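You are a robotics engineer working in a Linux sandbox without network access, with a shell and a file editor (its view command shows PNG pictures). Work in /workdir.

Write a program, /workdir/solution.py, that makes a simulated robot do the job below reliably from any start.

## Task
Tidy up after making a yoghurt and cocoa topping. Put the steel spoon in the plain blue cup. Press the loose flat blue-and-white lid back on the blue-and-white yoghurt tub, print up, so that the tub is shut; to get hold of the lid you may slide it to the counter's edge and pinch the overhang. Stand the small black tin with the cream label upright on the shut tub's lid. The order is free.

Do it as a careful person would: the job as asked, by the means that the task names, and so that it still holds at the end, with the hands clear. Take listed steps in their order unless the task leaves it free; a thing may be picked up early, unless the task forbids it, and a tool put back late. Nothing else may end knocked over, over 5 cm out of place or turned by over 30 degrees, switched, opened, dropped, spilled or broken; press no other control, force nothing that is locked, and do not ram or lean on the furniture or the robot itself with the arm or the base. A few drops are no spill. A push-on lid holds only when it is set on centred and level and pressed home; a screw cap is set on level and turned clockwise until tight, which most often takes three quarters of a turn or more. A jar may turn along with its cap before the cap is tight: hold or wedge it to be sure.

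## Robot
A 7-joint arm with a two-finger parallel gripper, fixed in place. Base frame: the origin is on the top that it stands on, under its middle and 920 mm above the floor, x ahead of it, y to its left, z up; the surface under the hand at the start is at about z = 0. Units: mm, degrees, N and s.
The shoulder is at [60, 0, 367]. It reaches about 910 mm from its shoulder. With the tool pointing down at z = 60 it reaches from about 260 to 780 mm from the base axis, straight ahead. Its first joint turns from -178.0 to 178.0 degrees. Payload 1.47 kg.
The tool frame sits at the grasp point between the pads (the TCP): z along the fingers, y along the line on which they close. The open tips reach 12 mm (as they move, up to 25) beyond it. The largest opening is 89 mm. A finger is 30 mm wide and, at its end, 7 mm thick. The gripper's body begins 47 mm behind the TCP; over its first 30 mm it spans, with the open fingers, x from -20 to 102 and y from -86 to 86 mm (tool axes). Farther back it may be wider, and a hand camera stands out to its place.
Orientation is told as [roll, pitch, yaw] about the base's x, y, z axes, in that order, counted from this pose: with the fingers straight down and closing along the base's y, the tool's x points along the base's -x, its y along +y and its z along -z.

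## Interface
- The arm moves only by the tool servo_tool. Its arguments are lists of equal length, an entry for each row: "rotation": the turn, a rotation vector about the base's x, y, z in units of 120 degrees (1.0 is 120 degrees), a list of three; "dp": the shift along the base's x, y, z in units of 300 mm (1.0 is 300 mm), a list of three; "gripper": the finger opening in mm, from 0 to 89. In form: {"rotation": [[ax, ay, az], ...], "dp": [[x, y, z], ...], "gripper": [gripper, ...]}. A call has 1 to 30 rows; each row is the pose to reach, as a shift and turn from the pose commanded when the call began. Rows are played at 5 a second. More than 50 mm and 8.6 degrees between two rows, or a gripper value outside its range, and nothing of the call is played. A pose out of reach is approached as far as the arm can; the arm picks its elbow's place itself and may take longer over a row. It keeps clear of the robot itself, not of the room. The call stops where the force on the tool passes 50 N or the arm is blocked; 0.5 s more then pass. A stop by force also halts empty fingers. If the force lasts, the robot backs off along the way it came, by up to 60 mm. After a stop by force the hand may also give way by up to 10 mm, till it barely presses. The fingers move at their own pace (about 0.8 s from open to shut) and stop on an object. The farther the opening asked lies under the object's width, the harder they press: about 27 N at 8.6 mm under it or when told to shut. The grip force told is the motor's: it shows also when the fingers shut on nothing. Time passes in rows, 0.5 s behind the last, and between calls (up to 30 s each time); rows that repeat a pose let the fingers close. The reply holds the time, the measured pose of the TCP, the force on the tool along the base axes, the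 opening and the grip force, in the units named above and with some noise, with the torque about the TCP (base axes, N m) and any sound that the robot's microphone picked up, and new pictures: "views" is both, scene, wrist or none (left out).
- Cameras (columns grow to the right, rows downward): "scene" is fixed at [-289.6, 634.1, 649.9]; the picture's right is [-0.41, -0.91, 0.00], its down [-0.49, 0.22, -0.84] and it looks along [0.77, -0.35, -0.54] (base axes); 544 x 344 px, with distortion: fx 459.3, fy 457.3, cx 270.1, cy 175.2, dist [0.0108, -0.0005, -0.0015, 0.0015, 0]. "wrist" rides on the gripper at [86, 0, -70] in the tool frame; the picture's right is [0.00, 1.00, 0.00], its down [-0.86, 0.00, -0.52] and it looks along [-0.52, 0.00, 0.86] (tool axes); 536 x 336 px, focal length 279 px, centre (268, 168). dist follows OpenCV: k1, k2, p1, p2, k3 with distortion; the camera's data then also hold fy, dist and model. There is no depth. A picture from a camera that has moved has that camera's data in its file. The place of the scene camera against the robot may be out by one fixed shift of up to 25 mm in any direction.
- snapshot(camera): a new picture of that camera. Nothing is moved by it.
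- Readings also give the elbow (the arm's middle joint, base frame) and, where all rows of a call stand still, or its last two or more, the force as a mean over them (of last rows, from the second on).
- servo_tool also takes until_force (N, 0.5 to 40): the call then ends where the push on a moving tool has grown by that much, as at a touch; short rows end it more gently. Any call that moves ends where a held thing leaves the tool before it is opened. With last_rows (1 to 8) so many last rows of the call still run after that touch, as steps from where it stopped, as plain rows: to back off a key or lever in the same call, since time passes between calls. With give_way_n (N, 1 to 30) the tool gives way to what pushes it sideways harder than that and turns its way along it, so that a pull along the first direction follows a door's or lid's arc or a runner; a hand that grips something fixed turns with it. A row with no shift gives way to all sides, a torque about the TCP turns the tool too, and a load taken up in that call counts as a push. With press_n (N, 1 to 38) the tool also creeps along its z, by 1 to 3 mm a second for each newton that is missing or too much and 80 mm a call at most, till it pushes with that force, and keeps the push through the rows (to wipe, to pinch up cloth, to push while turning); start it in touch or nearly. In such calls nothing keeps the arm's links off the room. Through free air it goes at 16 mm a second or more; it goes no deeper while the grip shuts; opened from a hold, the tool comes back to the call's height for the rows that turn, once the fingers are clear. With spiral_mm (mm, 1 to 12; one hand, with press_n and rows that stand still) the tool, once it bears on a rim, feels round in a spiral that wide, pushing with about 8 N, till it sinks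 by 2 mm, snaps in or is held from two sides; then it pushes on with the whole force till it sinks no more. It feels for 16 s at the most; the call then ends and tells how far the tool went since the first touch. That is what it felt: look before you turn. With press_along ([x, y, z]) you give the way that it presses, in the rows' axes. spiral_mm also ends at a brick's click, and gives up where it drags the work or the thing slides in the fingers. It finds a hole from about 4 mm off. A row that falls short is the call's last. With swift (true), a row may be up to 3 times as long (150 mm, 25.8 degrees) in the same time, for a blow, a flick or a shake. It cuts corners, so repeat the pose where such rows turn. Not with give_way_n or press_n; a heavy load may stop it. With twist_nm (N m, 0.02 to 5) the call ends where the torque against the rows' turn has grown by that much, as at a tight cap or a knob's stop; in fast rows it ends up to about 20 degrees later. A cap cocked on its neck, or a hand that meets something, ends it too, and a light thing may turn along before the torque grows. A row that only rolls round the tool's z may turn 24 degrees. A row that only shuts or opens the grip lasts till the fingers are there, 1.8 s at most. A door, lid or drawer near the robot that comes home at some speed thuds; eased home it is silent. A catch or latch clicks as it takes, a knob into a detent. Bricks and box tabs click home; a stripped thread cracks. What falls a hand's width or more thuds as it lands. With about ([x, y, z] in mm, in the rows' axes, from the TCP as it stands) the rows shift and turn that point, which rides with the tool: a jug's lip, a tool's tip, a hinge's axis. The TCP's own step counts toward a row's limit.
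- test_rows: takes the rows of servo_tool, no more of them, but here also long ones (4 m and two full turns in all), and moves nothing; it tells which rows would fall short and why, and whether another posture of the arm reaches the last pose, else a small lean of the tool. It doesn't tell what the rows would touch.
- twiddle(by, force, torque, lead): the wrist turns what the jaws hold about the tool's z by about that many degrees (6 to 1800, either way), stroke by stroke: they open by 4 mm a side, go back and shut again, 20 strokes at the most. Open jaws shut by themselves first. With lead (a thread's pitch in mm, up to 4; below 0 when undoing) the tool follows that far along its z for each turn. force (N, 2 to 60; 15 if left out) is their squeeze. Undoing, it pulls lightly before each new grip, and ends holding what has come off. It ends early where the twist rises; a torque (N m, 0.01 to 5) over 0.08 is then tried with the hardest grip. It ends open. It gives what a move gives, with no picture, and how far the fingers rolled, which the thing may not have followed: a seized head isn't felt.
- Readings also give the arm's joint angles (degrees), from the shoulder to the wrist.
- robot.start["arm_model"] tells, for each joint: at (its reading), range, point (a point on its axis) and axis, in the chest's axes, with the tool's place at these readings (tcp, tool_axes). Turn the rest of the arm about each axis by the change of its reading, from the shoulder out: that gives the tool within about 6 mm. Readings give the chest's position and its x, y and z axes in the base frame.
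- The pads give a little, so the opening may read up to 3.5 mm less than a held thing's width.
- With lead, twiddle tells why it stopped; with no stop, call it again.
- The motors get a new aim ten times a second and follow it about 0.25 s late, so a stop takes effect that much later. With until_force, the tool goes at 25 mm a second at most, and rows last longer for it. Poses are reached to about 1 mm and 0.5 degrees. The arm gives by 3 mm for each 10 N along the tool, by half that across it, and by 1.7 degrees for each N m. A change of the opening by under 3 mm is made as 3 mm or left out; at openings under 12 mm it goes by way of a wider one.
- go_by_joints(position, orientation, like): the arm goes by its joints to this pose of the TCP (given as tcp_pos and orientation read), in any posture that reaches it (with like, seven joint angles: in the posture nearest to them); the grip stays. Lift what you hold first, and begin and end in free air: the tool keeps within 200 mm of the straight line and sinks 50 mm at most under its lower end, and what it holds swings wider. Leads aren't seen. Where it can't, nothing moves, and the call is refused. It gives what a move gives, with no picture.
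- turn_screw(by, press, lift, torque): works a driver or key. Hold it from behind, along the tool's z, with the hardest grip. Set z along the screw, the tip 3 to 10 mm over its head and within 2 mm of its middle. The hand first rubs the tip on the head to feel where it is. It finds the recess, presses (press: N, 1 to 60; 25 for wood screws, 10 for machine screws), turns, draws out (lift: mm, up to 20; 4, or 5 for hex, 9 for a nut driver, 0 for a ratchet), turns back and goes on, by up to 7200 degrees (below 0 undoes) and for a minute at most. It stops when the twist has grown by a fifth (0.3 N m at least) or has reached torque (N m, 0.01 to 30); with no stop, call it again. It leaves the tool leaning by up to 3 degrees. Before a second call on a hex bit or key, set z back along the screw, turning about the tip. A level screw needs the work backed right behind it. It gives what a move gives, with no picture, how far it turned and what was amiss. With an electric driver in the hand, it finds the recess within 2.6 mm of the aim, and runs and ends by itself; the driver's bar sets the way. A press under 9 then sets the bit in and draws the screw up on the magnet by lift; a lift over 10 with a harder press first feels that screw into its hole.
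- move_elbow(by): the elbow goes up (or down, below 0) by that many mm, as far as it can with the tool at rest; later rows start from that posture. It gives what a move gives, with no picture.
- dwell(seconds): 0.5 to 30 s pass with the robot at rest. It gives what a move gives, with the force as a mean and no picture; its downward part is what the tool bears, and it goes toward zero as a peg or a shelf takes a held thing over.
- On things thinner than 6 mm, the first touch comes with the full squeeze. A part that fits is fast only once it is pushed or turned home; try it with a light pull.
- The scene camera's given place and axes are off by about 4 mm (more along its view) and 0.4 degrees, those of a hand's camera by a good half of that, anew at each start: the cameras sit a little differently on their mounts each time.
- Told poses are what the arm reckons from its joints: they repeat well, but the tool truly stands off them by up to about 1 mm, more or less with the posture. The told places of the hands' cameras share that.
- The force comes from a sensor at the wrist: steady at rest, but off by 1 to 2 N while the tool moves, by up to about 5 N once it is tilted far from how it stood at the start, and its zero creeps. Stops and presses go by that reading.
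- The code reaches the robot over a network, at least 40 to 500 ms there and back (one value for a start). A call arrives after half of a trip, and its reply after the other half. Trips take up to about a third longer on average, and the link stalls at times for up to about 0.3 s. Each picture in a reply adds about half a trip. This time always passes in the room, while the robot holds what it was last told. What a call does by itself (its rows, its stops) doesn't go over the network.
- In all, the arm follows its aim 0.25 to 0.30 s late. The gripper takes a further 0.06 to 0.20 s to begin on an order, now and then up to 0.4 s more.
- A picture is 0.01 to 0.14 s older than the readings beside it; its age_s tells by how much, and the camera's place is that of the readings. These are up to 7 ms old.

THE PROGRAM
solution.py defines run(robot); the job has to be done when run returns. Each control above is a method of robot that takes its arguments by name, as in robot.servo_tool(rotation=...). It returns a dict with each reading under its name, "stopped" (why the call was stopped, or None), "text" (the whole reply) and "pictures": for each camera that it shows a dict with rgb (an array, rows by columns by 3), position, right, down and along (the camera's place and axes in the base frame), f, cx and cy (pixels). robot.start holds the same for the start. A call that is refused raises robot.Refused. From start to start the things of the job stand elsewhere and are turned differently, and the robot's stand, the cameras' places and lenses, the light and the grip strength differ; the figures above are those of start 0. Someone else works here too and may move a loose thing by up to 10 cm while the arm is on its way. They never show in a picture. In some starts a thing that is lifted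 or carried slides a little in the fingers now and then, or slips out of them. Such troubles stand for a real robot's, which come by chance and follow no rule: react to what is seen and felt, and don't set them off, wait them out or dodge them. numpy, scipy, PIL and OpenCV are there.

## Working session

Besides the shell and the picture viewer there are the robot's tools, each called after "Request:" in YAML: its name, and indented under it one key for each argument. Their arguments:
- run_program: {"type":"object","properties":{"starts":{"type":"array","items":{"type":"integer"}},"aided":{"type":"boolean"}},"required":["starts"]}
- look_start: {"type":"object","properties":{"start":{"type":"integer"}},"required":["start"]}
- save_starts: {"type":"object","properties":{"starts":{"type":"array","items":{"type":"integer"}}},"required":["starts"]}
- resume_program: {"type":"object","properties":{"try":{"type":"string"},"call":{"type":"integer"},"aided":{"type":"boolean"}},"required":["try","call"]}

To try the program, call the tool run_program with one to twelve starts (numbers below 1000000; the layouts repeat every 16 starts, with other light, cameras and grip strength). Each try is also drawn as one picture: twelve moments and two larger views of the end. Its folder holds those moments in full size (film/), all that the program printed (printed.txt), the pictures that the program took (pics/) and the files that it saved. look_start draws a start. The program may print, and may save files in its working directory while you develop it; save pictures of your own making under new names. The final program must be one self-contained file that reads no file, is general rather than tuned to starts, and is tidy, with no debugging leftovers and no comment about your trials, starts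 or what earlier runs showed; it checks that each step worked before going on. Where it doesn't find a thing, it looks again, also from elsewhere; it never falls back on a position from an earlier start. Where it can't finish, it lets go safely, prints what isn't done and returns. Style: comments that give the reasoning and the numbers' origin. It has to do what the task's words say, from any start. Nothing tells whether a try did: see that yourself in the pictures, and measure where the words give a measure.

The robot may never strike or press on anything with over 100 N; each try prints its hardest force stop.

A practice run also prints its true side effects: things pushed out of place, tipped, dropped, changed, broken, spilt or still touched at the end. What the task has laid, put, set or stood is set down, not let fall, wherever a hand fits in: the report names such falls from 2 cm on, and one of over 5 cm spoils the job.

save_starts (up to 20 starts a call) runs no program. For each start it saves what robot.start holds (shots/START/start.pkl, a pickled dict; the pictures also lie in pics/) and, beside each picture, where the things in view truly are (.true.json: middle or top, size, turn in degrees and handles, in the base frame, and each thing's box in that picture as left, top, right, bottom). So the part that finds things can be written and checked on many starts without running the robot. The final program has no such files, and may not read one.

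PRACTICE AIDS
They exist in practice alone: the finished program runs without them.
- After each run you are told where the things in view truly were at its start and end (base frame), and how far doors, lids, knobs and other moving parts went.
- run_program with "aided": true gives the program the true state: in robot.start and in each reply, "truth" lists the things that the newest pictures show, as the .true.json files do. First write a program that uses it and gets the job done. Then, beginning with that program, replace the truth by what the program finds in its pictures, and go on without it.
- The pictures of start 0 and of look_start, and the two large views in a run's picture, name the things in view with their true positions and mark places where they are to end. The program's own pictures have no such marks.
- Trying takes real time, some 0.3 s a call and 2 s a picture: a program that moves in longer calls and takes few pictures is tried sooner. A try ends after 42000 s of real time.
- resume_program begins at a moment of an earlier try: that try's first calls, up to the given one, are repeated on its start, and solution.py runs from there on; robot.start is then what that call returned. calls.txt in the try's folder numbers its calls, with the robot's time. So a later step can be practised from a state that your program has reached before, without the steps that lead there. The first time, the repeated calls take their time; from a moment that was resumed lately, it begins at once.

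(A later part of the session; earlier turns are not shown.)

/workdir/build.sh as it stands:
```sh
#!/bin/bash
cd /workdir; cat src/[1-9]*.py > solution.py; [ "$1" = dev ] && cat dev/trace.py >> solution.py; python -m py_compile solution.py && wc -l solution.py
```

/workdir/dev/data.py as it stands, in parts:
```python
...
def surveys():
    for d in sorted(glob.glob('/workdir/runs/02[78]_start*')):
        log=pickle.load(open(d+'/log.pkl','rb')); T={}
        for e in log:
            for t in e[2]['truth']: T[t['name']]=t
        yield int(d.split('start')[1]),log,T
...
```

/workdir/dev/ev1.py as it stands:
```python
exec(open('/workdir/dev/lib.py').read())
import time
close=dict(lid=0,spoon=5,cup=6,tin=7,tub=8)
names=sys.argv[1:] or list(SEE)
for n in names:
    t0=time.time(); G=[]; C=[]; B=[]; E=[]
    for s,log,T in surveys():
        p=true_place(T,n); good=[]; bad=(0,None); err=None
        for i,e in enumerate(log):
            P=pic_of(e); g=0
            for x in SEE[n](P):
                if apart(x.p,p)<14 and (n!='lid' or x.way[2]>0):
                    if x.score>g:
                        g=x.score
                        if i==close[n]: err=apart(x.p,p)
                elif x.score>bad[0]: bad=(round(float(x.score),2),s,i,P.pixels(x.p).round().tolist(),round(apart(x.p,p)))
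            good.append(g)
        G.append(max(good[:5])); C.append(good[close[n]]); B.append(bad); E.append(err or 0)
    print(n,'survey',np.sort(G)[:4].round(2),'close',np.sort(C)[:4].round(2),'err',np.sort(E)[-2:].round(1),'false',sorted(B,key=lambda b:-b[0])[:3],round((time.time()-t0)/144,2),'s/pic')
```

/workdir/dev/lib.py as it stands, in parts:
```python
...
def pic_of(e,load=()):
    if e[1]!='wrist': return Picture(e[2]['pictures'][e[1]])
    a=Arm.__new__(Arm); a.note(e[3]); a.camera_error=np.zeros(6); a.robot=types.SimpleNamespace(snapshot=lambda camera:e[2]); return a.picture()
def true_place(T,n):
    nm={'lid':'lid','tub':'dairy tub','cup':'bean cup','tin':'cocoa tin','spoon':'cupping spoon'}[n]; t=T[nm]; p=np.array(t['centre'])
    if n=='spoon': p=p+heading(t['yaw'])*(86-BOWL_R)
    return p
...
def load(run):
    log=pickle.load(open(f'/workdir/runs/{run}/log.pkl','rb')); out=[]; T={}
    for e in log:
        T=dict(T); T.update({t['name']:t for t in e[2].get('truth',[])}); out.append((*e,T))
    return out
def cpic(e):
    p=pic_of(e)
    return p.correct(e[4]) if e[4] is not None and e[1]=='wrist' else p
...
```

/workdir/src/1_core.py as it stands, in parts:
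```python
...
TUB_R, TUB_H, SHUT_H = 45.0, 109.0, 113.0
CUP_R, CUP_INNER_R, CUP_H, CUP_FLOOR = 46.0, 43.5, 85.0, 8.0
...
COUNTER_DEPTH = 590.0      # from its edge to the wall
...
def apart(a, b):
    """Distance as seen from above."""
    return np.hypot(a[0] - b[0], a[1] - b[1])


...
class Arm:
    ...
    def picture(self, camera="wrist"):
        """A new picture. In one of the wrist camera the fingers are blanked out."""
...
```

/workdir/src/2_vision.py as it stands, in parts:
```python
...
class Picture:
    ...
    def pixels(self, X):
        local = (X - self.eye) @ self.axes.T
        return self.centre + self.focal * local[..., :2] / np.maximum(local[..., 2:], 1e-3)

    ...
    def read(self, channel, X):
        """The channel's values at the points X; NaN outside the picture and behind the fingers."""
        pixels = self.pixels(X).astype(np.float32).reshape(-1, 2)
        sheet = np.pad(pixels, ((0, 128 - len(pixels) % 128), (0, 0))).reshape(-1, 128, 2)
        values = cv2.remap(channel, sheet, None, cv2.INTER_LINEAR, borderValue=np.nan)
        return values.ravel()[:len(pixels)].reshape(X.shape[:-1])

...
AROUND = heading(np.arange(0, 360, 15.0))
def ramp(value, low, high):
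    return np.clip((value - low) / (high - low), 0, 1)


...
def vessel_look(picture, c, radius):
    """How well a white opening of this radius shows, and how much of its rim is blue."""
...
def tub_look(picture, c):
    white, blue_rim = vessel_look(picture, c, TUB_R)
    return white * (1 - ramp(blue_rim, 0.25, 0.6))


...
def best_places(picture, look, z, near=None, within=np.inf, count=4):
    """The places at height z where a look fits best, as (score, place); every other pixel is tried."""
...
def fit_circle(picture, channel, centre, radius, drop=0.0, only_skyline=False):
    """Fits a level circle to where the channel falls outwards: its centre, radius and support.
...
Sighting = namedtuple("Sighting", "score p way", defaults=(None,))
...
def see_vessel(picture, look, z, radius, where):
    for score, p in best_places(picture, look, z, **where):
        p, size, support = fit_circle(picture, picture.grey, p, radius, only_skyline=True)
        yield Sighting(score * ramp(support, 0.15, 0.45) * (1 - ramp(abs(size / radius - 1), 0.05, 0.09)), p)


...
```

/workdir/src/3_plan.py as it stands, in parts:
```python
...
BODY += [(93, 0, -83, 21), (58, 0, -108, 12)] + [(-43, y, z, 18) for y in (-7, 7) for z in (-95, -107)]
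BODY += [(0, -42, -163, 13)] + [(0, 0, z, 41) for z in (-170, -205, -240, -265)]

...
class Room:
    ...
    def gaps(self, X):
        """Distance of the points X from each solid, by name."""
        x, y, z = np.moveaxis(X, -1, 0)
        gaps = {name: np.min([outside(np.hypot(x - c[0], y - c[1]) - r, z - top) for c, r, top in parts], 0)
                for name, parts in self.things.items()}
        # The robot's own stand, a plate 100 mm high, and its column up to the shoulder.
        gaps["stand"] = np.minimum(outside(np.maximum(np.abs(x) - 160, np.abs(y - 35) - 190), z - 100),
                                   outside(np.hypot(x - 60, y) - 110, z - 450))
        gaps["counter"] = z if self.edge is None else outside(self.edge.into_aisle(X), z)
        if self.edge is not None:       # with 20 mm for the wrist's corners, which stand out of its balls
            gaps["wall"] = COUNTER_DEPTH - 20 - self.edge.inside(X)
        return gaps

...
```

```bash
cd /workdir && tail -5 /tmp/bash_jobs.1000/8ac989e59175/stdout; cat > /tmp/s.py <<'E'
exec(open('/workdir/dev/lib.py').read())
data=pickle.load(open('/workdir/dev/incup.pkl','rb'))
for r,i,e,cup,inside in sorted(data,key=lambda d:d[3].score)[:14]:
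    pic=cpic(e); s,p=best_places(pic,cup_look,CUP_H,near=cup.p,within=20)[0]
    p2,size,sup=fit_circle(pic,pic.grey,p,CUP_INNER_R,only_skyline=True)
    print(r,i,inside,'%.2f'%cup.score,'look %.2f size %.3f sup %.2f'%(s,size/CUP_INNER_R,sup),'refit',np.round(vessel_look(pic,p2[None],CUP_INNER_R),2).ravel())
E
python /tmp/s.py
```

```text
lid survey [1. 1. 1. 1.] close [1. 1. 1. 1.] err [4.3 8.1] false [(0.5, 19, 8, [267.0, 304.0], 49), (0.49, 24, 1, [285.0, 293.0], 23), (0.48, 20, 1, [284.0, 281.0], 49)] 1.57 s/pic
tub survey [0.68 0.68 0.78 0.93] close [0.71 0.78 0.8  0.8 ] err [4.1 6.8] false [(0.53, 29, 4, [288.0, 46.0], 316), (0.51, 23, 4, [261.0, 38.0], 283), (0.46, 27, 4, [301.0, 45.0], 448)] 1.06 s/pic
cup survey [0.78 0.79 0.81 0.81] close [0.83 0.86 0.86 0.87] err [4.1 7.9] false [(0.19, 17, 7, [347.0, 209.0], 238), (0.12, 31, 7, [337.0, 221.0], 161), (0.09, 25, 4, [167.0, 124.0], 333)] 1.07 s/pic
tin survey [0.99 0.99 0.99 0.99] close [1. 1. 1. 1.] err [3.9 5.8] false [(0.49, 19, 7, [383.0, 202.0], 128), (0.37, 30, 7, [310.0, 107.0], 79), (0.36, 29, 3, [279.0, 123.0], 154)] 0.97 s/pic
spoon survey [0.7  0.75 0.83 0.91] close [0.69 0.75 0.77 0.81] err [4.4 9.6] false [(0.61, 18, 5, [229.0, 230.0], 176), (0.58, 30, 4, [319.0, 197.0], 171), (0.55, 21, 6, [151.0, 20.0], 176)] 0.45 s/pic
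048_start38 36 False 0.66 look 0.87 size 1.017 sup 0.38 refit [0.99 0.92]
048_start43 37 True 0.73 look 0.73 size 1.038 sup 0.60 refit [0.91 0.87]
048_start44 39 True 0.75 look 0.75 size 1.008 sup 0.77 refit [0.87 0.96]
048_start47 37 True 0.75 look 0.75 size 1.007 sup 0.64 refit [0.87 0.92]
048_start44 38 True 0.75 look 0.75 size 1.008 sup 0.77 refit [0.88 0.96]
048_start45 35 False 0.77 look 0.82 size 1.052 sup 0.86 refit [0.95 0.79]
048_start47 31 True 0.78 look 0.78 size 1.026 sup 0.56 refit [0.91 0.95]
033_start39 37 True 0.78 look 0.81 size 1.051 sup 0.78 refit [0.92 0.85]
033_start35 33 False 0.79 look 0.94 size 1.020 sup 0.40 refit [0.99 0.91]
033_start37 46 True 0.81 look 0.81 size 0.996 sup 0.78 refit [0.72 0.88]
048_start45 40 True 0.83 look 0.83 size 1.046 sup 0.66 refit [0.97 0.9 ]
048_start45 39 True 0.84 look 0.84 size 1.043 sup 0.61 refit [0.97 0.91]
047_start42 29 True 0.84 look 0.84 size 0.994 sup 0.73 refit [0.86 0.95]
048_start46 43 True 0.84 look 0.84 size 0.993 sup 0.74 refit [0.81 0.96]
```

```bash
cd /workdir && cat > /tmp/s.py <<'E'
exec(open('/workdir/dev/lib.py').read())
close=dict(lid=0,spoon=5,cup=6,tin=7,tub=8)
out=[]
for s,log,T in surveys():
    for i,e in enumerate(log):
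        if i not in (1,3,4,8): continue
        P=pic_of(e); p=true_place(T,'tub')
        for score,c in best_places(P,tub_look,TUB_H):
            if score<0.3: continue
            c,size,sup=fit_circle(P,P.grey,c,TUB_R,only_skyline=True)
            out.append((apart(c,p)<14,i,s,score,tub_look(P,c[None])[0],size/TUB_R,sup,*P.pixels(c)))
out=np.array(out); np.set_printoptions(precision=2,suppress=True,linewidth=150)
f=out[out[:,0]==0]; fs=f[:,3]*ramp(f[:,6],.15,.45)*(1-ramp(abs(f[:,5]-1),.05,.09)); print(f[np.argsort(-fs)][:10])
t=out[(out[:,0]==1)&(out[:,1]==8)]; print(t)
E
python /tmp/s.py
```

```text
[[  0.     4.    29.     0.53   0.03   0.96   0.53 287.66  45.82]
 [  0.     4.    23.     0.51   0.     0.97   0.52 260.55  37.8 ]
 [  0.     4.    27.     0.46   0.     0.98   0.47 301.04  44.7 ]
 [  0.     4.    25.     0.45   0.     0.95   0.44 381.05  58.86]
 [  0.     4.    21.     0.42   0.     0.96   0.89 272.94 159.01]
 [  0.     4.    24.     0.38   0.     0.95   0.71 267.31  79.92]
 [  0.     4.    18.     0.36   0.     0.96   0.47 355.61  43.59]
 [  0.     3.    27.     0.44   0.     0.99   0.39 453.19 218.89]
 [  0.     4.    22.     0.35   0.     0.95   0.5  238.17  74.82]
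 [  0.     3.    23.     0.41   0.39   1.     0.37  99.82 180.34]]
[[  1.     8.    16.     0.98   0.99   0.99   1.   266.27 166.29]
 [  1.     8.    17.     0.98   1.     0.99   1.   269.38 169.07]
 [  1.     8.    18.     0.94   0.92   1.     1.   264.69 164.61]
 [  1.     8.    19.     0.92   0.99   1.01   1.   271.2  161.75]
 [  1.     8.    20.     0.93   0.99   1.01   1.   265.27 166.17]
 [  1.     8.    21.     0.78   0.82   1.01   1.   268.19 166.86]
 [  1.     8.    22.     0.97   1.     0.99   1.   269.63 166.1 ]
 [  1.     8.    23.     0.8    0.93   1.02   1.   268.41 169.39]
 [  1.     8.    24.     0.71   0.86   1.02   0.99 266.64 165.26]
 [  1.     8.    25.     0.8    0.82   1.01   1.   269.11 166.46]
 [  1.     8.    26.     0.82   0.72   0.99   1.   268.13 166.67]
 [  1.     8.    27.     0.92   1.     1.02   1.   265.86 167.52]
 [  1.     8.    28.     0.91   0.97   1.01   1.   268.27 166.06]
 [  1.     8.    29.     0.94   0.98   1.01   1.   269.27 165.27]
 [  1.     8.    30.     0.97   0.98   0.98   1.   266.41 165.55]
 [  1.     8.    31.     0.98   1.     1.     1.   267.24 166.08]]
```

```bash
cd /workdir && python - <<'E'
def sub(f,a,b):
    s=open(f).read(); assert s.count(a)==1,(f,a,s.count(a)); open(f,'w').write(s.replace(a,b))
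sub('src/2_vision.py','''    for score, p in best_places(picture, look, z, **where):
        p, size, support = fit_circle(picture, picture.grey, p, radius, only_skyline=True)
        yield Sighting(score * ramp(support, 0.15, 0.45) * (1 - ramp(abs(size / radius - 1), 0.05, 0.09)), p)''','''    """The rim is thin, so the look is judged anew where the circle has come to fit."""
    for _, p in best_places(picture, look, z, **where):
        p, size, support = fit_circle(picture, picture.grey, p, radius, only_skyline=True)
        yield Sighting(look(picture, p[None])[0] * ramp(support, 0.15, 0.4) * (1 - ramp(abs(size / radius - 1), 0.055, 0.09)), p)''')
E
(python dev/ev1.py tub > /tmp/o1.txt &  python dev/ev1.py cup > /tmp/o2.txt; wait); cat /tmp/o1.txt /tmp/o2.txt; ./build.sh dev
```

```text
tub survey [0.76 0.77 0.9  1.  ] close [0.72 0.82 0.82 0.86] err [4.1 6.8] false [(0.44, 28, 2, [195.0, 223.0], 151), (0.35, 18, 7, [212.0, 226.0], 121), (0.34, 22, 2, [116.0, 184.0], 89)] 1.14 s/pic
cup survey [0.82 0.88 0.89 0.92] close [0.77 0.83 0.9  0.92] err [4.1 7.9] false [(0.22, 17, 7, [347.0, 209.0], 238), (0.14, 31, 7, [337.0, 221.0], 161), (0.05, 25, 5, [267.0, 26.0], 345)] 1.14 s/pic
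1610 solution.py
```

Request:
run_program:
  starts: [48,49,50,51,52,53,54,55]
  aided: true

```text
start 48: the program ran to its end; ended at 317 s after 162 calls; force stops 0; side effects: none; picture: runs/050_start48/film.png
truly, at the start (base frame, mm): cupping spoon middle [341.0, 403.0, 7.0], turned 175.0 degrees; bean cup middle [405.0, 171.0, 43.0], turned 25.0 degrees; dairy tub middle [487.0, 679.0, 55.0], turned -76.0 degrees; cocoa tin middle [606.0, 583.0, 43.0], turned 169.0 degrees; lid middle [330.0, 532.0, 5.0], turned -90.0 degrees
truly, at the end (base frame, mm): cupping spoon middle [407.0, 139.0, 73.0], turned 93.0 degrees; bean cup middle [405.0, 171.0, 43.0], turned 25.0 degrees; dairy tub middle [487.0, 679.0, 55.0], turned -76.0 degrees; cocoa tin middle [487.0, 680.0, 155.0], turned -166.0 degrees; lid middle [487.0, 679.0, 108.0], turned -68.0 degrees; cocoa tin lid middle [487.0, 680.0, 213.0], turned -166.0 degrees; recipe block middle [750.0, 730.0, 95.0], turned -90.0 degrees
truly, parts that move: kettle lid turns from 0 (shut) to 82 (open) degrees: -0 at the start, -0 to -0 on the way, -0 at the end; kettle switch turns from 0 (shut) to 14 (open) degrees: -0 at the start, -0 to -0 on the way, -0 at the end; shop grinder run switch turns from 8 (shut) to -8 (open) degrees: 8 at the start, 8 to 8 on the way, 8 at the end; bottle fridge door turns from 0 (shut) to 100 (open) degrees: 0 at the start, 0 to 0 on the way, 0 at the end
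All is done.

start 49: the program ran to its end; ended at 406 s after 162 calls; force stops 0; side effects: none; picture: runs/050_start49/film.png
truly, at the start (base frame, mm): cupping spoon middle [422.0, 371.0, 7.0], turned 27.0 degrees; bean cup middle [612.0, 502.0, 43.0], turned 25.0 degrees; dairy tub middle [470.0, 505.0, 55.0], turned 0.0 degrees; cocoa tin middle [750.0, 419.0, 43.0], turned 58.0 degrees; lid middle [330.0, 533.0, 5.0], turned -90.0 degrees; kettle lid middle [616.0, 97.0, 215.0], turned to -0.0 degrees (shut 0.0, open 82.0)
truly, at the end (base frame, mm): cupping spoon middle [617.0, 533.0, 73.0], turned -99.0 degrees; bean cup middle [612.0, 502.0, 43.0], turned 25.0 degrees; dairy tub middle [470.0, 505.0, 55.0], turned 0.0 degrees; cocoa tin middle [472.0, 505.0, 155.0], turned 38.0 degrees; lid middle [470.0, 505.0, 108.0], turned -100.0 degrees; cocoa tin lid middle [472.0, 505.0, 213.0], turned 38.0 degrees; kettle lid middle [616.0, 97.0, 215.0], turned to -0.0 degrees (shut 0.0, open 82.0)
truly, parts that move: kettle lid turns from 0 (shut) to 82 (open) degrees: -0 at the start, -0 to -0 on the way, -0 at the end; kettle switch turns from 0 (shut) to 14 (open) degrees: -0 at the start, -0 to -0 on the way, -0 at the end; shop grinder run switch turns from 8 (shut) to -8 (open) degrees: 8 at the start, 8 to 8 on the way, 8 at the end; bottle fridge door turns from 0 (shut) to 100 (open) degrees: 0 at the start, 0 to 0 on the way, 0 at the end
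All is done.

start 50: the program ran to its end; ended at 321 s after 162 calls; force stops 0; side effects: none; picture: runs/050_start50/film.png
truly, at the start (base frame, mm): cupping spoon middle [446.0, -320.0, 7.0], turned -39.0 degrees; bean cup middle [468.0, -614.0, 43.0], turned -89.0 degrees; dairy tub middle [731.0, -475.0, 55.0], turned -176.0 degrees; cocoa tin middle [617.0, -615.0, 43.0], turned 76.0 degrees; lid middle [637.0, -330.0, 5.0], turned -180.0 degrees; kettle lid middle [201.0, -616.0, 215.0], turned to -0.0 degrees (shut 0.0, open 82.0); shop grinder grind dial middle [-126.0, -463.0, 522.0], turned to 60.0 degrees (shut 0.0, open 120.0); kettle middle [174.0, -625.0, 114.0], turned -160.0 degrees; kettle switch middle [119.0, -542.0, 38.0], turned to -0.0 degrees (shut 0.0, open 14.0); kettle base middle [204.0, -614.0, 12.0], turned -160.0 degrees
truly, at the end (base frame, mm): cupping spoon middle [457.0, -645.0, 74.0], turned 62.0 degrees; bean cup middle [468.0, -614.0, 43.0], turned -89.0 degrees; dairy tub middle [731.0, -475.0, 55.0], turned -176.0 degrees; cocoa tin middle [732.0, -476.0, 155.0], turned 79.0 degrees; lid middle [731.0, -475.0, 108.0], turned -162.0 degrees; cocoa tin lid middle [732.0, -476.0, 213.0], turned 79.0 degrees; recipe block middle [730.0, -750.0, 95.0], turned -180.0 degrees
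truly, parts that move: kettle lid turns from 0 (shut) to 82 (open) degrees: -0 at the start, -0 to -0 on the way, -0 at the end; shop grinder grind dial turns from 0 (shut) to 120 (open) degrees: 60 at the start, 60 to 60 on the way, 60 at the end; kettle switch turns from 0 (shut) to 14 (open) degrees: -0 at the start, -0 to -0 on the way, -0 at the end
All is done.

start 51: the program ran to its end; ended at 373 s after 178 calls; force stops 0; side effects: none; picture: runs/050_start51/film.png
truly, at the start (base frame, mm): cupping spoon middle [511.0, 55.0, 7.0], turned -117.0 degrees; bean cup middle [595.0, -63.0, 43.0], turned -137.0 degrees; dairy tub middle [820.0, 217.0, 55.0], turned 178.0 degrees; cocoa tin middle [890.0, -137.0, 43.0], turned -85.0 degrees; lid middle [629.0, 162.0, 5.0], turned -135.0 degrees; kettle lid middle [522.0, -349.0, 215.0], turned to -0.0 degrees (shut 0.0, open 82.0); kettle middle [509.0, -374.0, 114.0], turned -115.0 degrees; kettle switch middle [412.0, -355.0, 38.0], turned to -0.0 degrees (shut 0.0, open 14.0); kettle base middle [523.0, -346.0, 12.0], turned -115.0 degrees
truly, at the end (base frame, mm): cupping spoon middle [617.0, -33.0, 78.0], turned -127.0 degrees; bean cup middle [595.0, -63.0, 43.0], turned -137.0 degrees; dairy tub middle [820.0, 217.0, 55.0], turned 177.0 degrees; cocoa tin middle [822.0, 217.0, 155.0], turned -72.0 degrees; lid middle [820.0, 217.0, 108.0], turned -126.0 degrees; cocoa tin lid middle [822.0, 217.0, 213.0], turned -72.0 degrees; recipe block middle [1047.0, -14.0, 95.0], turned -135.0 degrees
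truly, parts that move: kettle lid turns from 0 (shut) to 82 (open) degrees: -0 at the start, -0 to -0 on the way, -0 at the end; kettle switch turns from 0 (shut) to 14 (open) degrees: -0 at the start, -0 to -0 on the way, -0 at the end; shop grinder run switch turns from 8 (shut) to -8 (open) degrees: 8 at the start, 8 to 8 on the way, 8 at the end; bottle fridge door turns from 0 (shut) to 100 (open) degrees: 0 at the start, 0 to 0 on the way, 0 at the end
stow_spoon: the spoon is not where it was
All is done.

start 52: the program ran to its end; ended at 422 s after 163 calls; force stops 0; side effects: none; picture: runs/050_start52/film.png
truly, at the start (base frame, mm): cupping spoon middle [329.0, 372.0, 7.0], turned -141.0 degrees; bean cup middle [596.0, 342.0, 43.0], turned -89.0 degrees; dairy tub middle [479.0, 636.0, 55.0], turned -52.0 degrees; cocoa tin middle [518.0, 468.0, 43.0], turned 2.0 degrees; lid middle [330.0, 538.0, 5.0], turned -90.0 degrees; kettle lid middle [616.0, 102.0, 215.0], turned to -0.0 degrees (shut 0.0, open 82.0); kettle middle [625.0, 75.0, 114.0], turned -70.0 degrees; kettle switch middle [542.0, 20.0, 38.0], turned to -0.0 degrees (shut 0.0, open 14.0); shop grinder run switch middle [506.0, -251.0, 155.0], turned to 8.0 degrees (shut 8.0, open -8.0); kettle base middle [614.0, 105.0, 12.0], turned -70.0 degrees
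truly, at the end (base frame, mm): cupping spoon middle [619.0, 319.0, 74.0], turned 136.0 degrees; bean cup middle [596.0, 342.0, 43.0], turned -89.0 degrees; dairy tub middle [479.0, 636.0, 55.0], turned -52.0 degrees; cocoa tin middle [484.0, 640.0, 155.0], turned 19.0 degrees; lid middle [479.0, 636.0, 108.0], turned -82.0 degrees; cocoa tin lid middle [484.0, 640.0, 213.0], turned 19.0 degrees; recipe block middle [750.0, 730.0, 95.0], turned -90.0 degrees
truly, parts that move: kettle lid turns from 0 (shut) to 82 (open) degrees: -0 at the start, -0 to -0 on the way, -0 at the end; kettle switch turns from 0 (shut) to 14 (open) degrees: -0 at the start, -0 to -0 on the way, -0 at the end; shop grinder run switch turns from 8 (shut) to -8 (open) degrees: 8 at the start, 8 to 8 on the way, 8 at the end; bottle fridge door turns from 0 (shut) to 100 (open) degrees: 0 at the start, 0 to 0 on the way, 0 at the end
All is done.

start 53: the program ran to its end; ended at 385 s after 160 calls; force stops 0; side effects: none; picture: runs/050_start53/film.png
truly, at the start (base frame, mm): cupping spoon middle [548.0, 468.0, 7.0], turned 175.0 degrees; bean cup middle [403.0, 343.0, 43.0], turned 121.0 degrees; dairy tub middle [438.0, 698.0, 55.0], turned 127.0 degrees; cocoa tin middle [722.0, 450.0, 43.0], turned -55.0 degrees; lid middle [330.0, 541.0, 5.0], turned -90.0 degrees
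truly, at the end (base frame, mm): cupping spoon middle [430.0, 324.0, 74.0], turned 143.0 degrees; bean cup middle [403.0, 343.0, 43.0], turned 121.0 degrees; dairy tub middle [438.0, 698.0, 55.0], turned 127.0 degrees; cocoa tin middle [438.0, 699.0, 155.0], turned -27.0 degrees; lid middle [438.0, 698.0, 108.0], turned -73.0 degrees; cocoa tin lid middle [438.0, 699.0, 213.0], turned -27.0 degrees; recipe block middle [750.0, 730.0, 95.0], turned -90.0 degrees
truly, parts that move: kettle lid turns from 0 (shut) to 82 (open) degrees: -0 at the start, -0 to -0 on the way, -0 at the end; kettle switch turns from 0 (shut) to 14 (open) degrees: -0 at the start, -0 to -0 on the way, -0 at the end; bottle fridge door turns from 0 (shut) to 100 (open) degrees: 0 at the start, 0 to 0 on the way, 0 at the end
All is done.

start 54: the program ran to its end; ended at 310 s after 159 calls; force stops 0; side effects: none; picture: runs/050_start54/film.png
truly, at the start (base frame, mm): cupping spoon middle [318.0, 356.0, 7.0], turned 86.0 degrees; bean cup middle [455.0, 466.0, 43.0], turned -175.0 degrees; dairy tub middle [430.0, 741.0, 55.0], turned 41.0 degrees; cocoa tin middle [580.0, 424.0, 43.0], turned 10.0 degrees; lid middle [330.0, 533.0, 5.0], turned -90.0 degrees
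truly, at the end (base frame, mm): cupping spoon middle [484.0, 479.0, 73.0], turned -155.0 degrees; bean cup middle [455.0, 466.0, 43.0], turned -175.0 degrees; cocoa tin lid middle [430.0, 742.0, 213.0], turned 2.0 degrees; recipe block middle [750.0, 780.0, 95.0], turned -90.0 degrees
truly, parts that move: kettle lid turns from 0 (shut) to 82 (open) degrees: -0 at the start, -0 to -0 on the way, -0 at the end; kettle switch turns from 0 (shut) to 14 (open) degrees: -0 at the start, -0 to -0 on the way, -0 at the end; shop grinder run switch turns from 8 (shut) to -8 (open) degrees: 8 at the start, 8 to 8 on the way, 8 at the end; bottle fridge door turns from 0 (shut) to 100 (open) degrees: 0 at the start, 0 to 0 on the way, 0 at the end
All is done.

start 55: the program ran to its end; ended at 306 s after 156 calls; force stops 0; side effects: none; picture: runs/050_start55/film.png
truly, at the start (base frame, mm): cupping spoon middle [370.0, 331.0, 7.0], turned -90.0 degrees; bean cup middle [538.0, 403.0, 43.0], turned 143.0 degrees; dairy tub middle [421.0, 656.0, 55.0], turned -129.0 degrees; cocoa tin middle [786.0, 419.0, 43.0], turned -160.0 degrees; lid middle [330.0, 471.0, 5.0], turned -90.0 degrees
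truly, at the end (base frame, mm): cupping spoon middle [545.0, 435.0, 74.0], turned -100.0 degrees; bean cup middle [538.0, 403.0, 43.0], turned 143.0 degrees; cocoa tin middle [786.0, 419.0, 43.0], turned -160.0 degrees; lid middle [421.0, 656.0, 108.0], turned -63.0 degrees; recipe block middle [750.0, 730.0, 95.0], turned -90.0 degrees
truly, parts that move: kettle lid turns from 0 (shut) to 82 (open) degrees: -0 at the start, -0 to -0 on the way, -0 at the end; kettle switch turns from 0 (shut) to 14 (open) degrees: -0 at the start, -0 to -0 on the way, -0 at the end; shop grinder run switch turns from 8 (shut) to -8 (open) degrees: 8 at the start, 8 to 8 on the way, 8 at the end; bottle fridge door turns from 0 (shut) to 100 (open) degrees: 0 at the start, 0 to 0 on the way, 0 at the end
stand_tin: there is no clear way to the tin
stand_tin: there is no clear way to the tin
stand_tin: there is no clear way to the tin
stand_tin: there is no clear way to the tin
stand_tin: there is no clear way to the tin
stand_tin: there is no clear way to the tin
Not done: the tin is not on the tub
```

```bash
cd /workdir && python dev/sum.py 050 | cut -c1-420
```

```text
050_start48 t 316.6 lid:22.3 lid:22.4 lid:5.1 lid:15.3  hold [ 0. -0.9 65.7] 1.0 /[ 1.2, 0.3, 67.7] lid:4.8 1N@142.5 11N@142.1 19N@141.8 26N@140.6* 20N@140.7 13N@140.8 6N@141.0 3N@141.2 f39.2 f32.3 f32.3 f39.2 spoon:39.0 tin:32.0
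050_start49 t 405.6 lid:24.0 lid:22.3 lid:14.4 lid:15.1  hold [-1.3 0. 65.7] 0.0 /[-0.4, -0.9, 66.2] lid:3.0 1N@144.7 3N@144.5 3N@141.8 10N@141.3 20N@139.5* 19N@139.3 14N@139.4 5N@139.6 5N@139.5 f53.1 f59.5 f59.5 f54.3 spoon:54.8 tin:57.3
050_start50 t 320.6 lid:24.3 lid:24.3 lid:8.0 lid:16.7  hold [-0. -1.7 65.7] 2.0 /[-1.2, -1.6, 63.9] lid:5.5 -0N@145.4 4N@143.3 10N@142.5 18N@142.3 25N@141.4* 20N@141.5 12N@141.6 6N@141.9 2N@142.0 f113.7 f45.2 f47.1 f113.6 spoon:98.3 tin:45.1
050_start51 t 372.7 lid:22.3 lid:22.4 lid:8.7 lid:17.9  hold [-0. -1.3 65.7] 1.5 /[-0. , -0.9, 65. ] lid:4.2 0N@145.1 3N@144.9 3N@142.8 10N@142.4 18N@141.8 26N@141.1* 21N@141.1 12N@141.3 6N@141.5 2N@141.4 f38.6 f34.9 f34.9 f38.6 spoon:38.9 
    ! the spoon is not where it was @119
    tin:34.3 spoon:39.7
050_start52 t 420.3 lid:22.9 lid:23.0 lid:6.1 lid:14.9  hold [-0. -1.3 65.7] 1.5 /[-1.5, 1.6, 66.8] lid:3.8 0N@144.1 2N@143.8 2N@140.9 11N@140.6 19N@140.4 25N@139.0* 21N@139.0 13N@139.1 6N@139.3 3N@139.4 f38.4 f34.0 f32.9 f37.4 spoon:39.0 tin:32.8
050_start53 t 383.5 lid:22.8 lid:23.0 lid:5.5 lid:15.9  hold [ 0. 0.9 65.7] -1.0 /[-1.9, 0.9, 65.3] lid:4.2 0N@145.9 3N@143.4 10N@143.0 19N@142.7 26N@142.6 3N@142.1*B 2N@142.1 f68.3 f36.1 f33.6 f46.8 tin:36.0 spoon:47.3
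050_start54 t 310.1 lid:22.4 lid:22.3 lid:13.6 lid:16.6  hold [ 0. -0.4 65.7] 0.5 /[ 0.1, 0. , 66.8] lid:5.6 1N@142.1 11N@141.6 19N@141.3 26N@141.1 2N@140.9*B 1N@140.8 f53.9 f46.7 f47.7 f53.7 spoon:53.8 tin:45.2
050_start55 t 306.0 lid:20.9 lid:21.1 lid:20.1 lid:16.8  hold [-0. 0. 65.7] 0.0 /[ 1.2, 0.9, 64.8] lid:3.5 0N@142.0 10N@141.5 20N@139.9* 19N@139.9 12N@140.0 5N@140.2 2N@140.3 f38.8 finf finf f38.8 spoon:38.3 tin:- 
    ! there is no clear way to the tin @136
    tin:- 
    ! there is no clear way to the tin @140
    tin:- 
    ! there is no clear way to the tin @144
    tin:- 
    ! there is no clear way to the tin @148
    tin:- 
    ! there is no clear way to the tin @152
    tin:- 
    ! there is no clear way to the tin @156
   
```

```bash
cd /workdir && grep -B4 -A24 "plans the tin" runs/050_start52/trace.txt | sed -e 's/ q \[[^]]*\]//; s/  */ /g; s/\[cocoa tin lid.*//' | cut -c1-200;  grep -A12 "plans the spoon" runs/050_start51/trace.txt | sed -e 's/ q \[[^]]*\]//; s/  */ /g' | cut -c1-200; grep -h -A1 "glance<stow_spoon" runs/050_*/trace.txt | grep "seen spoon"
```

```text
 seen tin [516.9 468.5 115. ] 1.00 err [-1.1 0.5]
138 jump<view<find<stand_tin t 360.7 [459.2, 604.8, 316.7] F [0.7, -0.9, -1.0] w 88.8 
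139 view<find<stand_tin PIC 34 
 seen lid [477.9 636.8 113. ] 1.00 err [-1.1 0.8]
 plans the tin [(32.8, [3.0, 66.0, 235.0]), (33.0, [23.0, 66.0, 235.0]), (33.2, [13.0, 66.0, 235.0]), (33.7, [33.0, 66.0, 235.0])] [ 65. 29. -5. 112. -97. 49. 137.] cam [ 0.63 -2.65 -1.74 0.31 -0.02 0
140 jump<stand_tin t 368.7 [396.1, 462.2, 310.2] F [-1.5, -0.8, -0.9] w 88.8 
141 grip<stand_tin t 370.6 [396.2, 462.2, 310.0] F [-1.2, -1.0, -1.0] w 84.0 
142 can_follow<stand_tin every row is in reach
143 move<visit<stand_tin t 374.7 [436.4, 464.1, 109.3] F [-1.3, -1.2, -0.9] w 84.0 
144 glance<stand_tin PIC 35 
 seen tin [515.6 467.4 115. ] 0.86 err [-2.4 -0.6]
145 move<visit<stand_tin t 378.1 [461.7, 464.7, 77.6] F [-1.2, -0.9, -0.6] w 84.0 
146 glance<stand_tin PIC 36 
 seen tin [516. 467.3 115. ] 0.88 err [-2. -0.7]
147 feel<creep<stand_tin t 382.8 [508.0, 467.5, 56.9] F [-1.4, -1.2, -0.5] w 84.0 
148 grip<take<stand_tin t 385.2 [507.5, 467.6, 57.0] F [-1.4, -1.3, -0.1] w 66.8 
149 move<visit<stand_tin t 386.8 [507.8, 466.3, 87.3] F [-1.1, -1.2, -1.9] w 66.8 [cocoa tin [518 467 73] tilt 1 yaw 2.0] 
150 move<visit<stand_tin t 389.9 [488.2, 466.1, 235.6] F [-1.4, -1.3, -2.1] w 66.8 [cocoa tin [498 466 221] tilt 1 yaw 2.0] 
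151 can_follow<carry<stand_tin every row is in reach
152 move<visit<carry<stand_tin t 393.8 [413.5, 615.0, 233.6] F [-0.8, -1.0, -2.3] w 66.5 [cocoa tin [423 618 213] tilt 3 yaw 18.0] 
153 move<visit<stand_tin t 395.8 [470.8, 634.2, 215.3] F [-0.5, -1.2, -2.7] w 66.5 [cocoa tin [481 637 194] tilt 4 yaw 18.0] 
154 feel<stand_tin t 401.1 [470.3, 634.9, 178.6] F [-0.4, -1.0, -0.7] w 66.5 stopped in row 21: the force on the tool changed by as much [cocoa tin [480 638 158] tilt 4 yaw 18.0] 
 seen tin [477.9 636.8 228. ] 1.00 err [-2.1 -1.2]
155 grip<let_go<stand_tin t 403.1 [470.3, 634.9, 178.6] F [-0.5, -1.1, -1.0] w 88.8 [cocoa tin [484 640 155] tilt 0 yaw 19.0] 
156 move<leave<let_go<stand_tin t 405.3 [395.7, 609.2, 204.3] F [-0.5, -0.8, -1.2] w 88.8 
157 move<leave<let_go<stand_tin t 408.2 [378.2, 603.7, 340.5] F [-0.7, -1.1, -1.5] w 88.8 
158 jump<view<find<tin_on_tub<stand_tin t 411.9 [456.5, 605.6, 373.7] F [0.6, -0.5, -1.0] w 88.8 
159 view<find<tin_on_tub<stand_tin PIC 37 
 seen tin [483.2 640.7 228. ] 1.00 err [-0.8 0.7]
 plans the spoon [(38.9, [0, 260]), (40.5, [0, 330]), (44.8, [-6, 260]), (45.1, [6, 260])] [ 10. 6. 0. 122. -0. 53. -52.] cam [-0.22 0.54 -1.53 0.25 -0.39 -0.11]
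113 jump<stow_spoon t 244.2 [523.8, 78.7, 310.0] F [0.4, -0.1, -0.1] w 88.7 
114 grip<stow_spoon t 246.1 [523.8, 78.7, 309.9] F [0.6, -0.2, -0.1] w 30.4 
115 can_follow<stow_spoon every row is in reach
116 move<visit<stow_spoon t 248.6 [524.6, 79.1, 169.6] F [0.3, 0.1, 0.2] w 30.4 
117 glance<stow_spoon PIC 29 
 seen spoon [482.8 -3.3 6. ] 1.00 err [2.2 1.4]
118 move<visit<stow_spoon t 250.8 [530.2, 87.4, 68.5] F [0.0, -0.2, -0.1] w 30.4 [cupping spoon [470 21 7] tilt 0 yaw -122.0]
119 glance<stow_spoon PIC 30 
 RECOVER <run_path>.Trouble: the spoon is not where it was
120 move<leave<recover t 252.1 [529.8, 88.7, 68.9] F [-0.1, 0.0, -0.1] w 30.4 
121 move<leave<recover t 253.9 [524.4, 78.7, 170.3] F [0.2, 0.0, -0.1] w 30.4 
122 move<leave<recover t 256.2 [523.9, 78.8, 310.4] F [0.0, -0.1, 0.1] w 30.4 
--
 plans the spoon [(39.7, [0, 260]), (41.3, [0, 330]), (45.6, [6, 260]), (45.9, [-6, 260])] [ 7. -2. 0. 131. 0. 51. -51.] cam [-0.22 0.54 -1.53 0.25 -0.39 -0.11]
152 jump<stow_spoon t 325.0 [484.9, 43.7, 309.5] F [-0.1, 0.1, -0.2] w 88.7 
153 grip<stow_spoon t 326.7 [485.2, 43.9, 309.8] F [0.3, 0.0, -0.2] w 29.6 
154 can_follow<stow_spoon every row is in reach
155 move<visit<stow_spoon t 329.2 [484.7, 43.8, 169.9] F [0.1, -0.2, 0.1] w 29.6 
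156 glance<stow_spoon PIC 38 
 seen spoon [437.2 -34.5 6. ] 1.00 err [2.7 1.3]
157 move<visit<stow_spoon t 331.4 [491.6, 53.0, 68.7] F [0.1, 0.3, -0.1] w 29.6 
158 glance<stow_spoon PIC 39 
 seen spoon [436.6 -34.8 6. ] 1.00 err [2.1 1. ]
159 feel<stow_spoon t 337.4 [491.3, 53.3, 24.9] F [-0.4, -0.1, 0.4] w 29.6 stopped in row 23: the force on the tool changed by as much 
160 move<visit<stow_spoon t 338.3 [490.9, 53.4, 26.1] F [-0.1, 0.2, 0.0] w 29.6 
161 grip<take<stow_spoon t 339.8 [490.9, 53.4, 26.1] F [0.1, 0.0, -0.2] w 4.1 [cupping spoon [471 21 7] tilt 3 yaw -122.0]
    seen spoon [275.7 407.3   6. ] 0.95 err [ 1.4 -1.5]
    seen spoon [275.3 407.3   6. ] 0.79 err [ 1.  -1.5]
    seen spoon [480.6 400.4   6. ] 1.00 err [-1.1 -1. ]
    seen spoon [481.  400.9   6. ] 1.00 err [-0.7 -0.5]
    seen spoon [ 497.5 -362.3    6. ] 1.00 err [-0.6 -0.1]
    seen spoon [ 497.1 -361.5    6. ] 0.94 err [-0.9  0.7]
    seen spoon [482.8  -3.3   6. ] 1.00 err [2.2 1.4]
    seen spoon [437.2 -34.5   6. ] 1.00 err [2.7 1.3]
    seen spoon [436.6 -34.8   6. ] 1.00 err [2.1 1. ]
    seen spoon [276.4 330.9   6. ] 1.00 err [-0.5  1.1]
    seen spoon [276.8 330.5   6. ] 1.00 err [-0.1  0.6]
    seen spoon [482.8 474.8   6. ] 0.94 err [1.6 1. ]
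    seen spoon [485.  474.2   6. ] 0.72 err [3.7 0.4]
    seen spoon [322.2 422.1   6. ] 1.00 err [-0.5 -0.7]
    seen spoon [322.3 421.9   6. ] 1.00 err [-0.3 -1. ]
    seen spoon [370.7 265.2   6. ] 0.97 err [0.7 1.2]
    seen spoon [370.6 264.2   6. ] 0.99 err [0.6 0.2]
```

```bash
cd /workdir && python - <<'E'
def sub(f,a,b):
    s=open(f).read(); assert s.count(a)==1,(f,a,s.count(a)); open(f,'w').write(s.replace(a,b))
sub('src/3_plan.py','''[(0, 0, z, 41) for z in (-170, -205, -240, -265)]''','''[(0, 0, z, 41) for z in (-170, -205, -240)] + [(20 * c, 20 * s, -282, 28) for c, s, _ in AROUND[::6]]''')
sub('src/3_plan.py','''        if self.edge is not None:       # with 20 mm for the wrist's corners, which stand out of its balls
            gaps["wall"] = COUNTER_DEPTH - 20 - self.edge.inside(X)''','''        if self.edge is not None:
            gaps["wall"] = COUNTER_DEPTH - self.edge.inside(X)''')
E
./build.sh dev
```

```text
1610 solution.py
```

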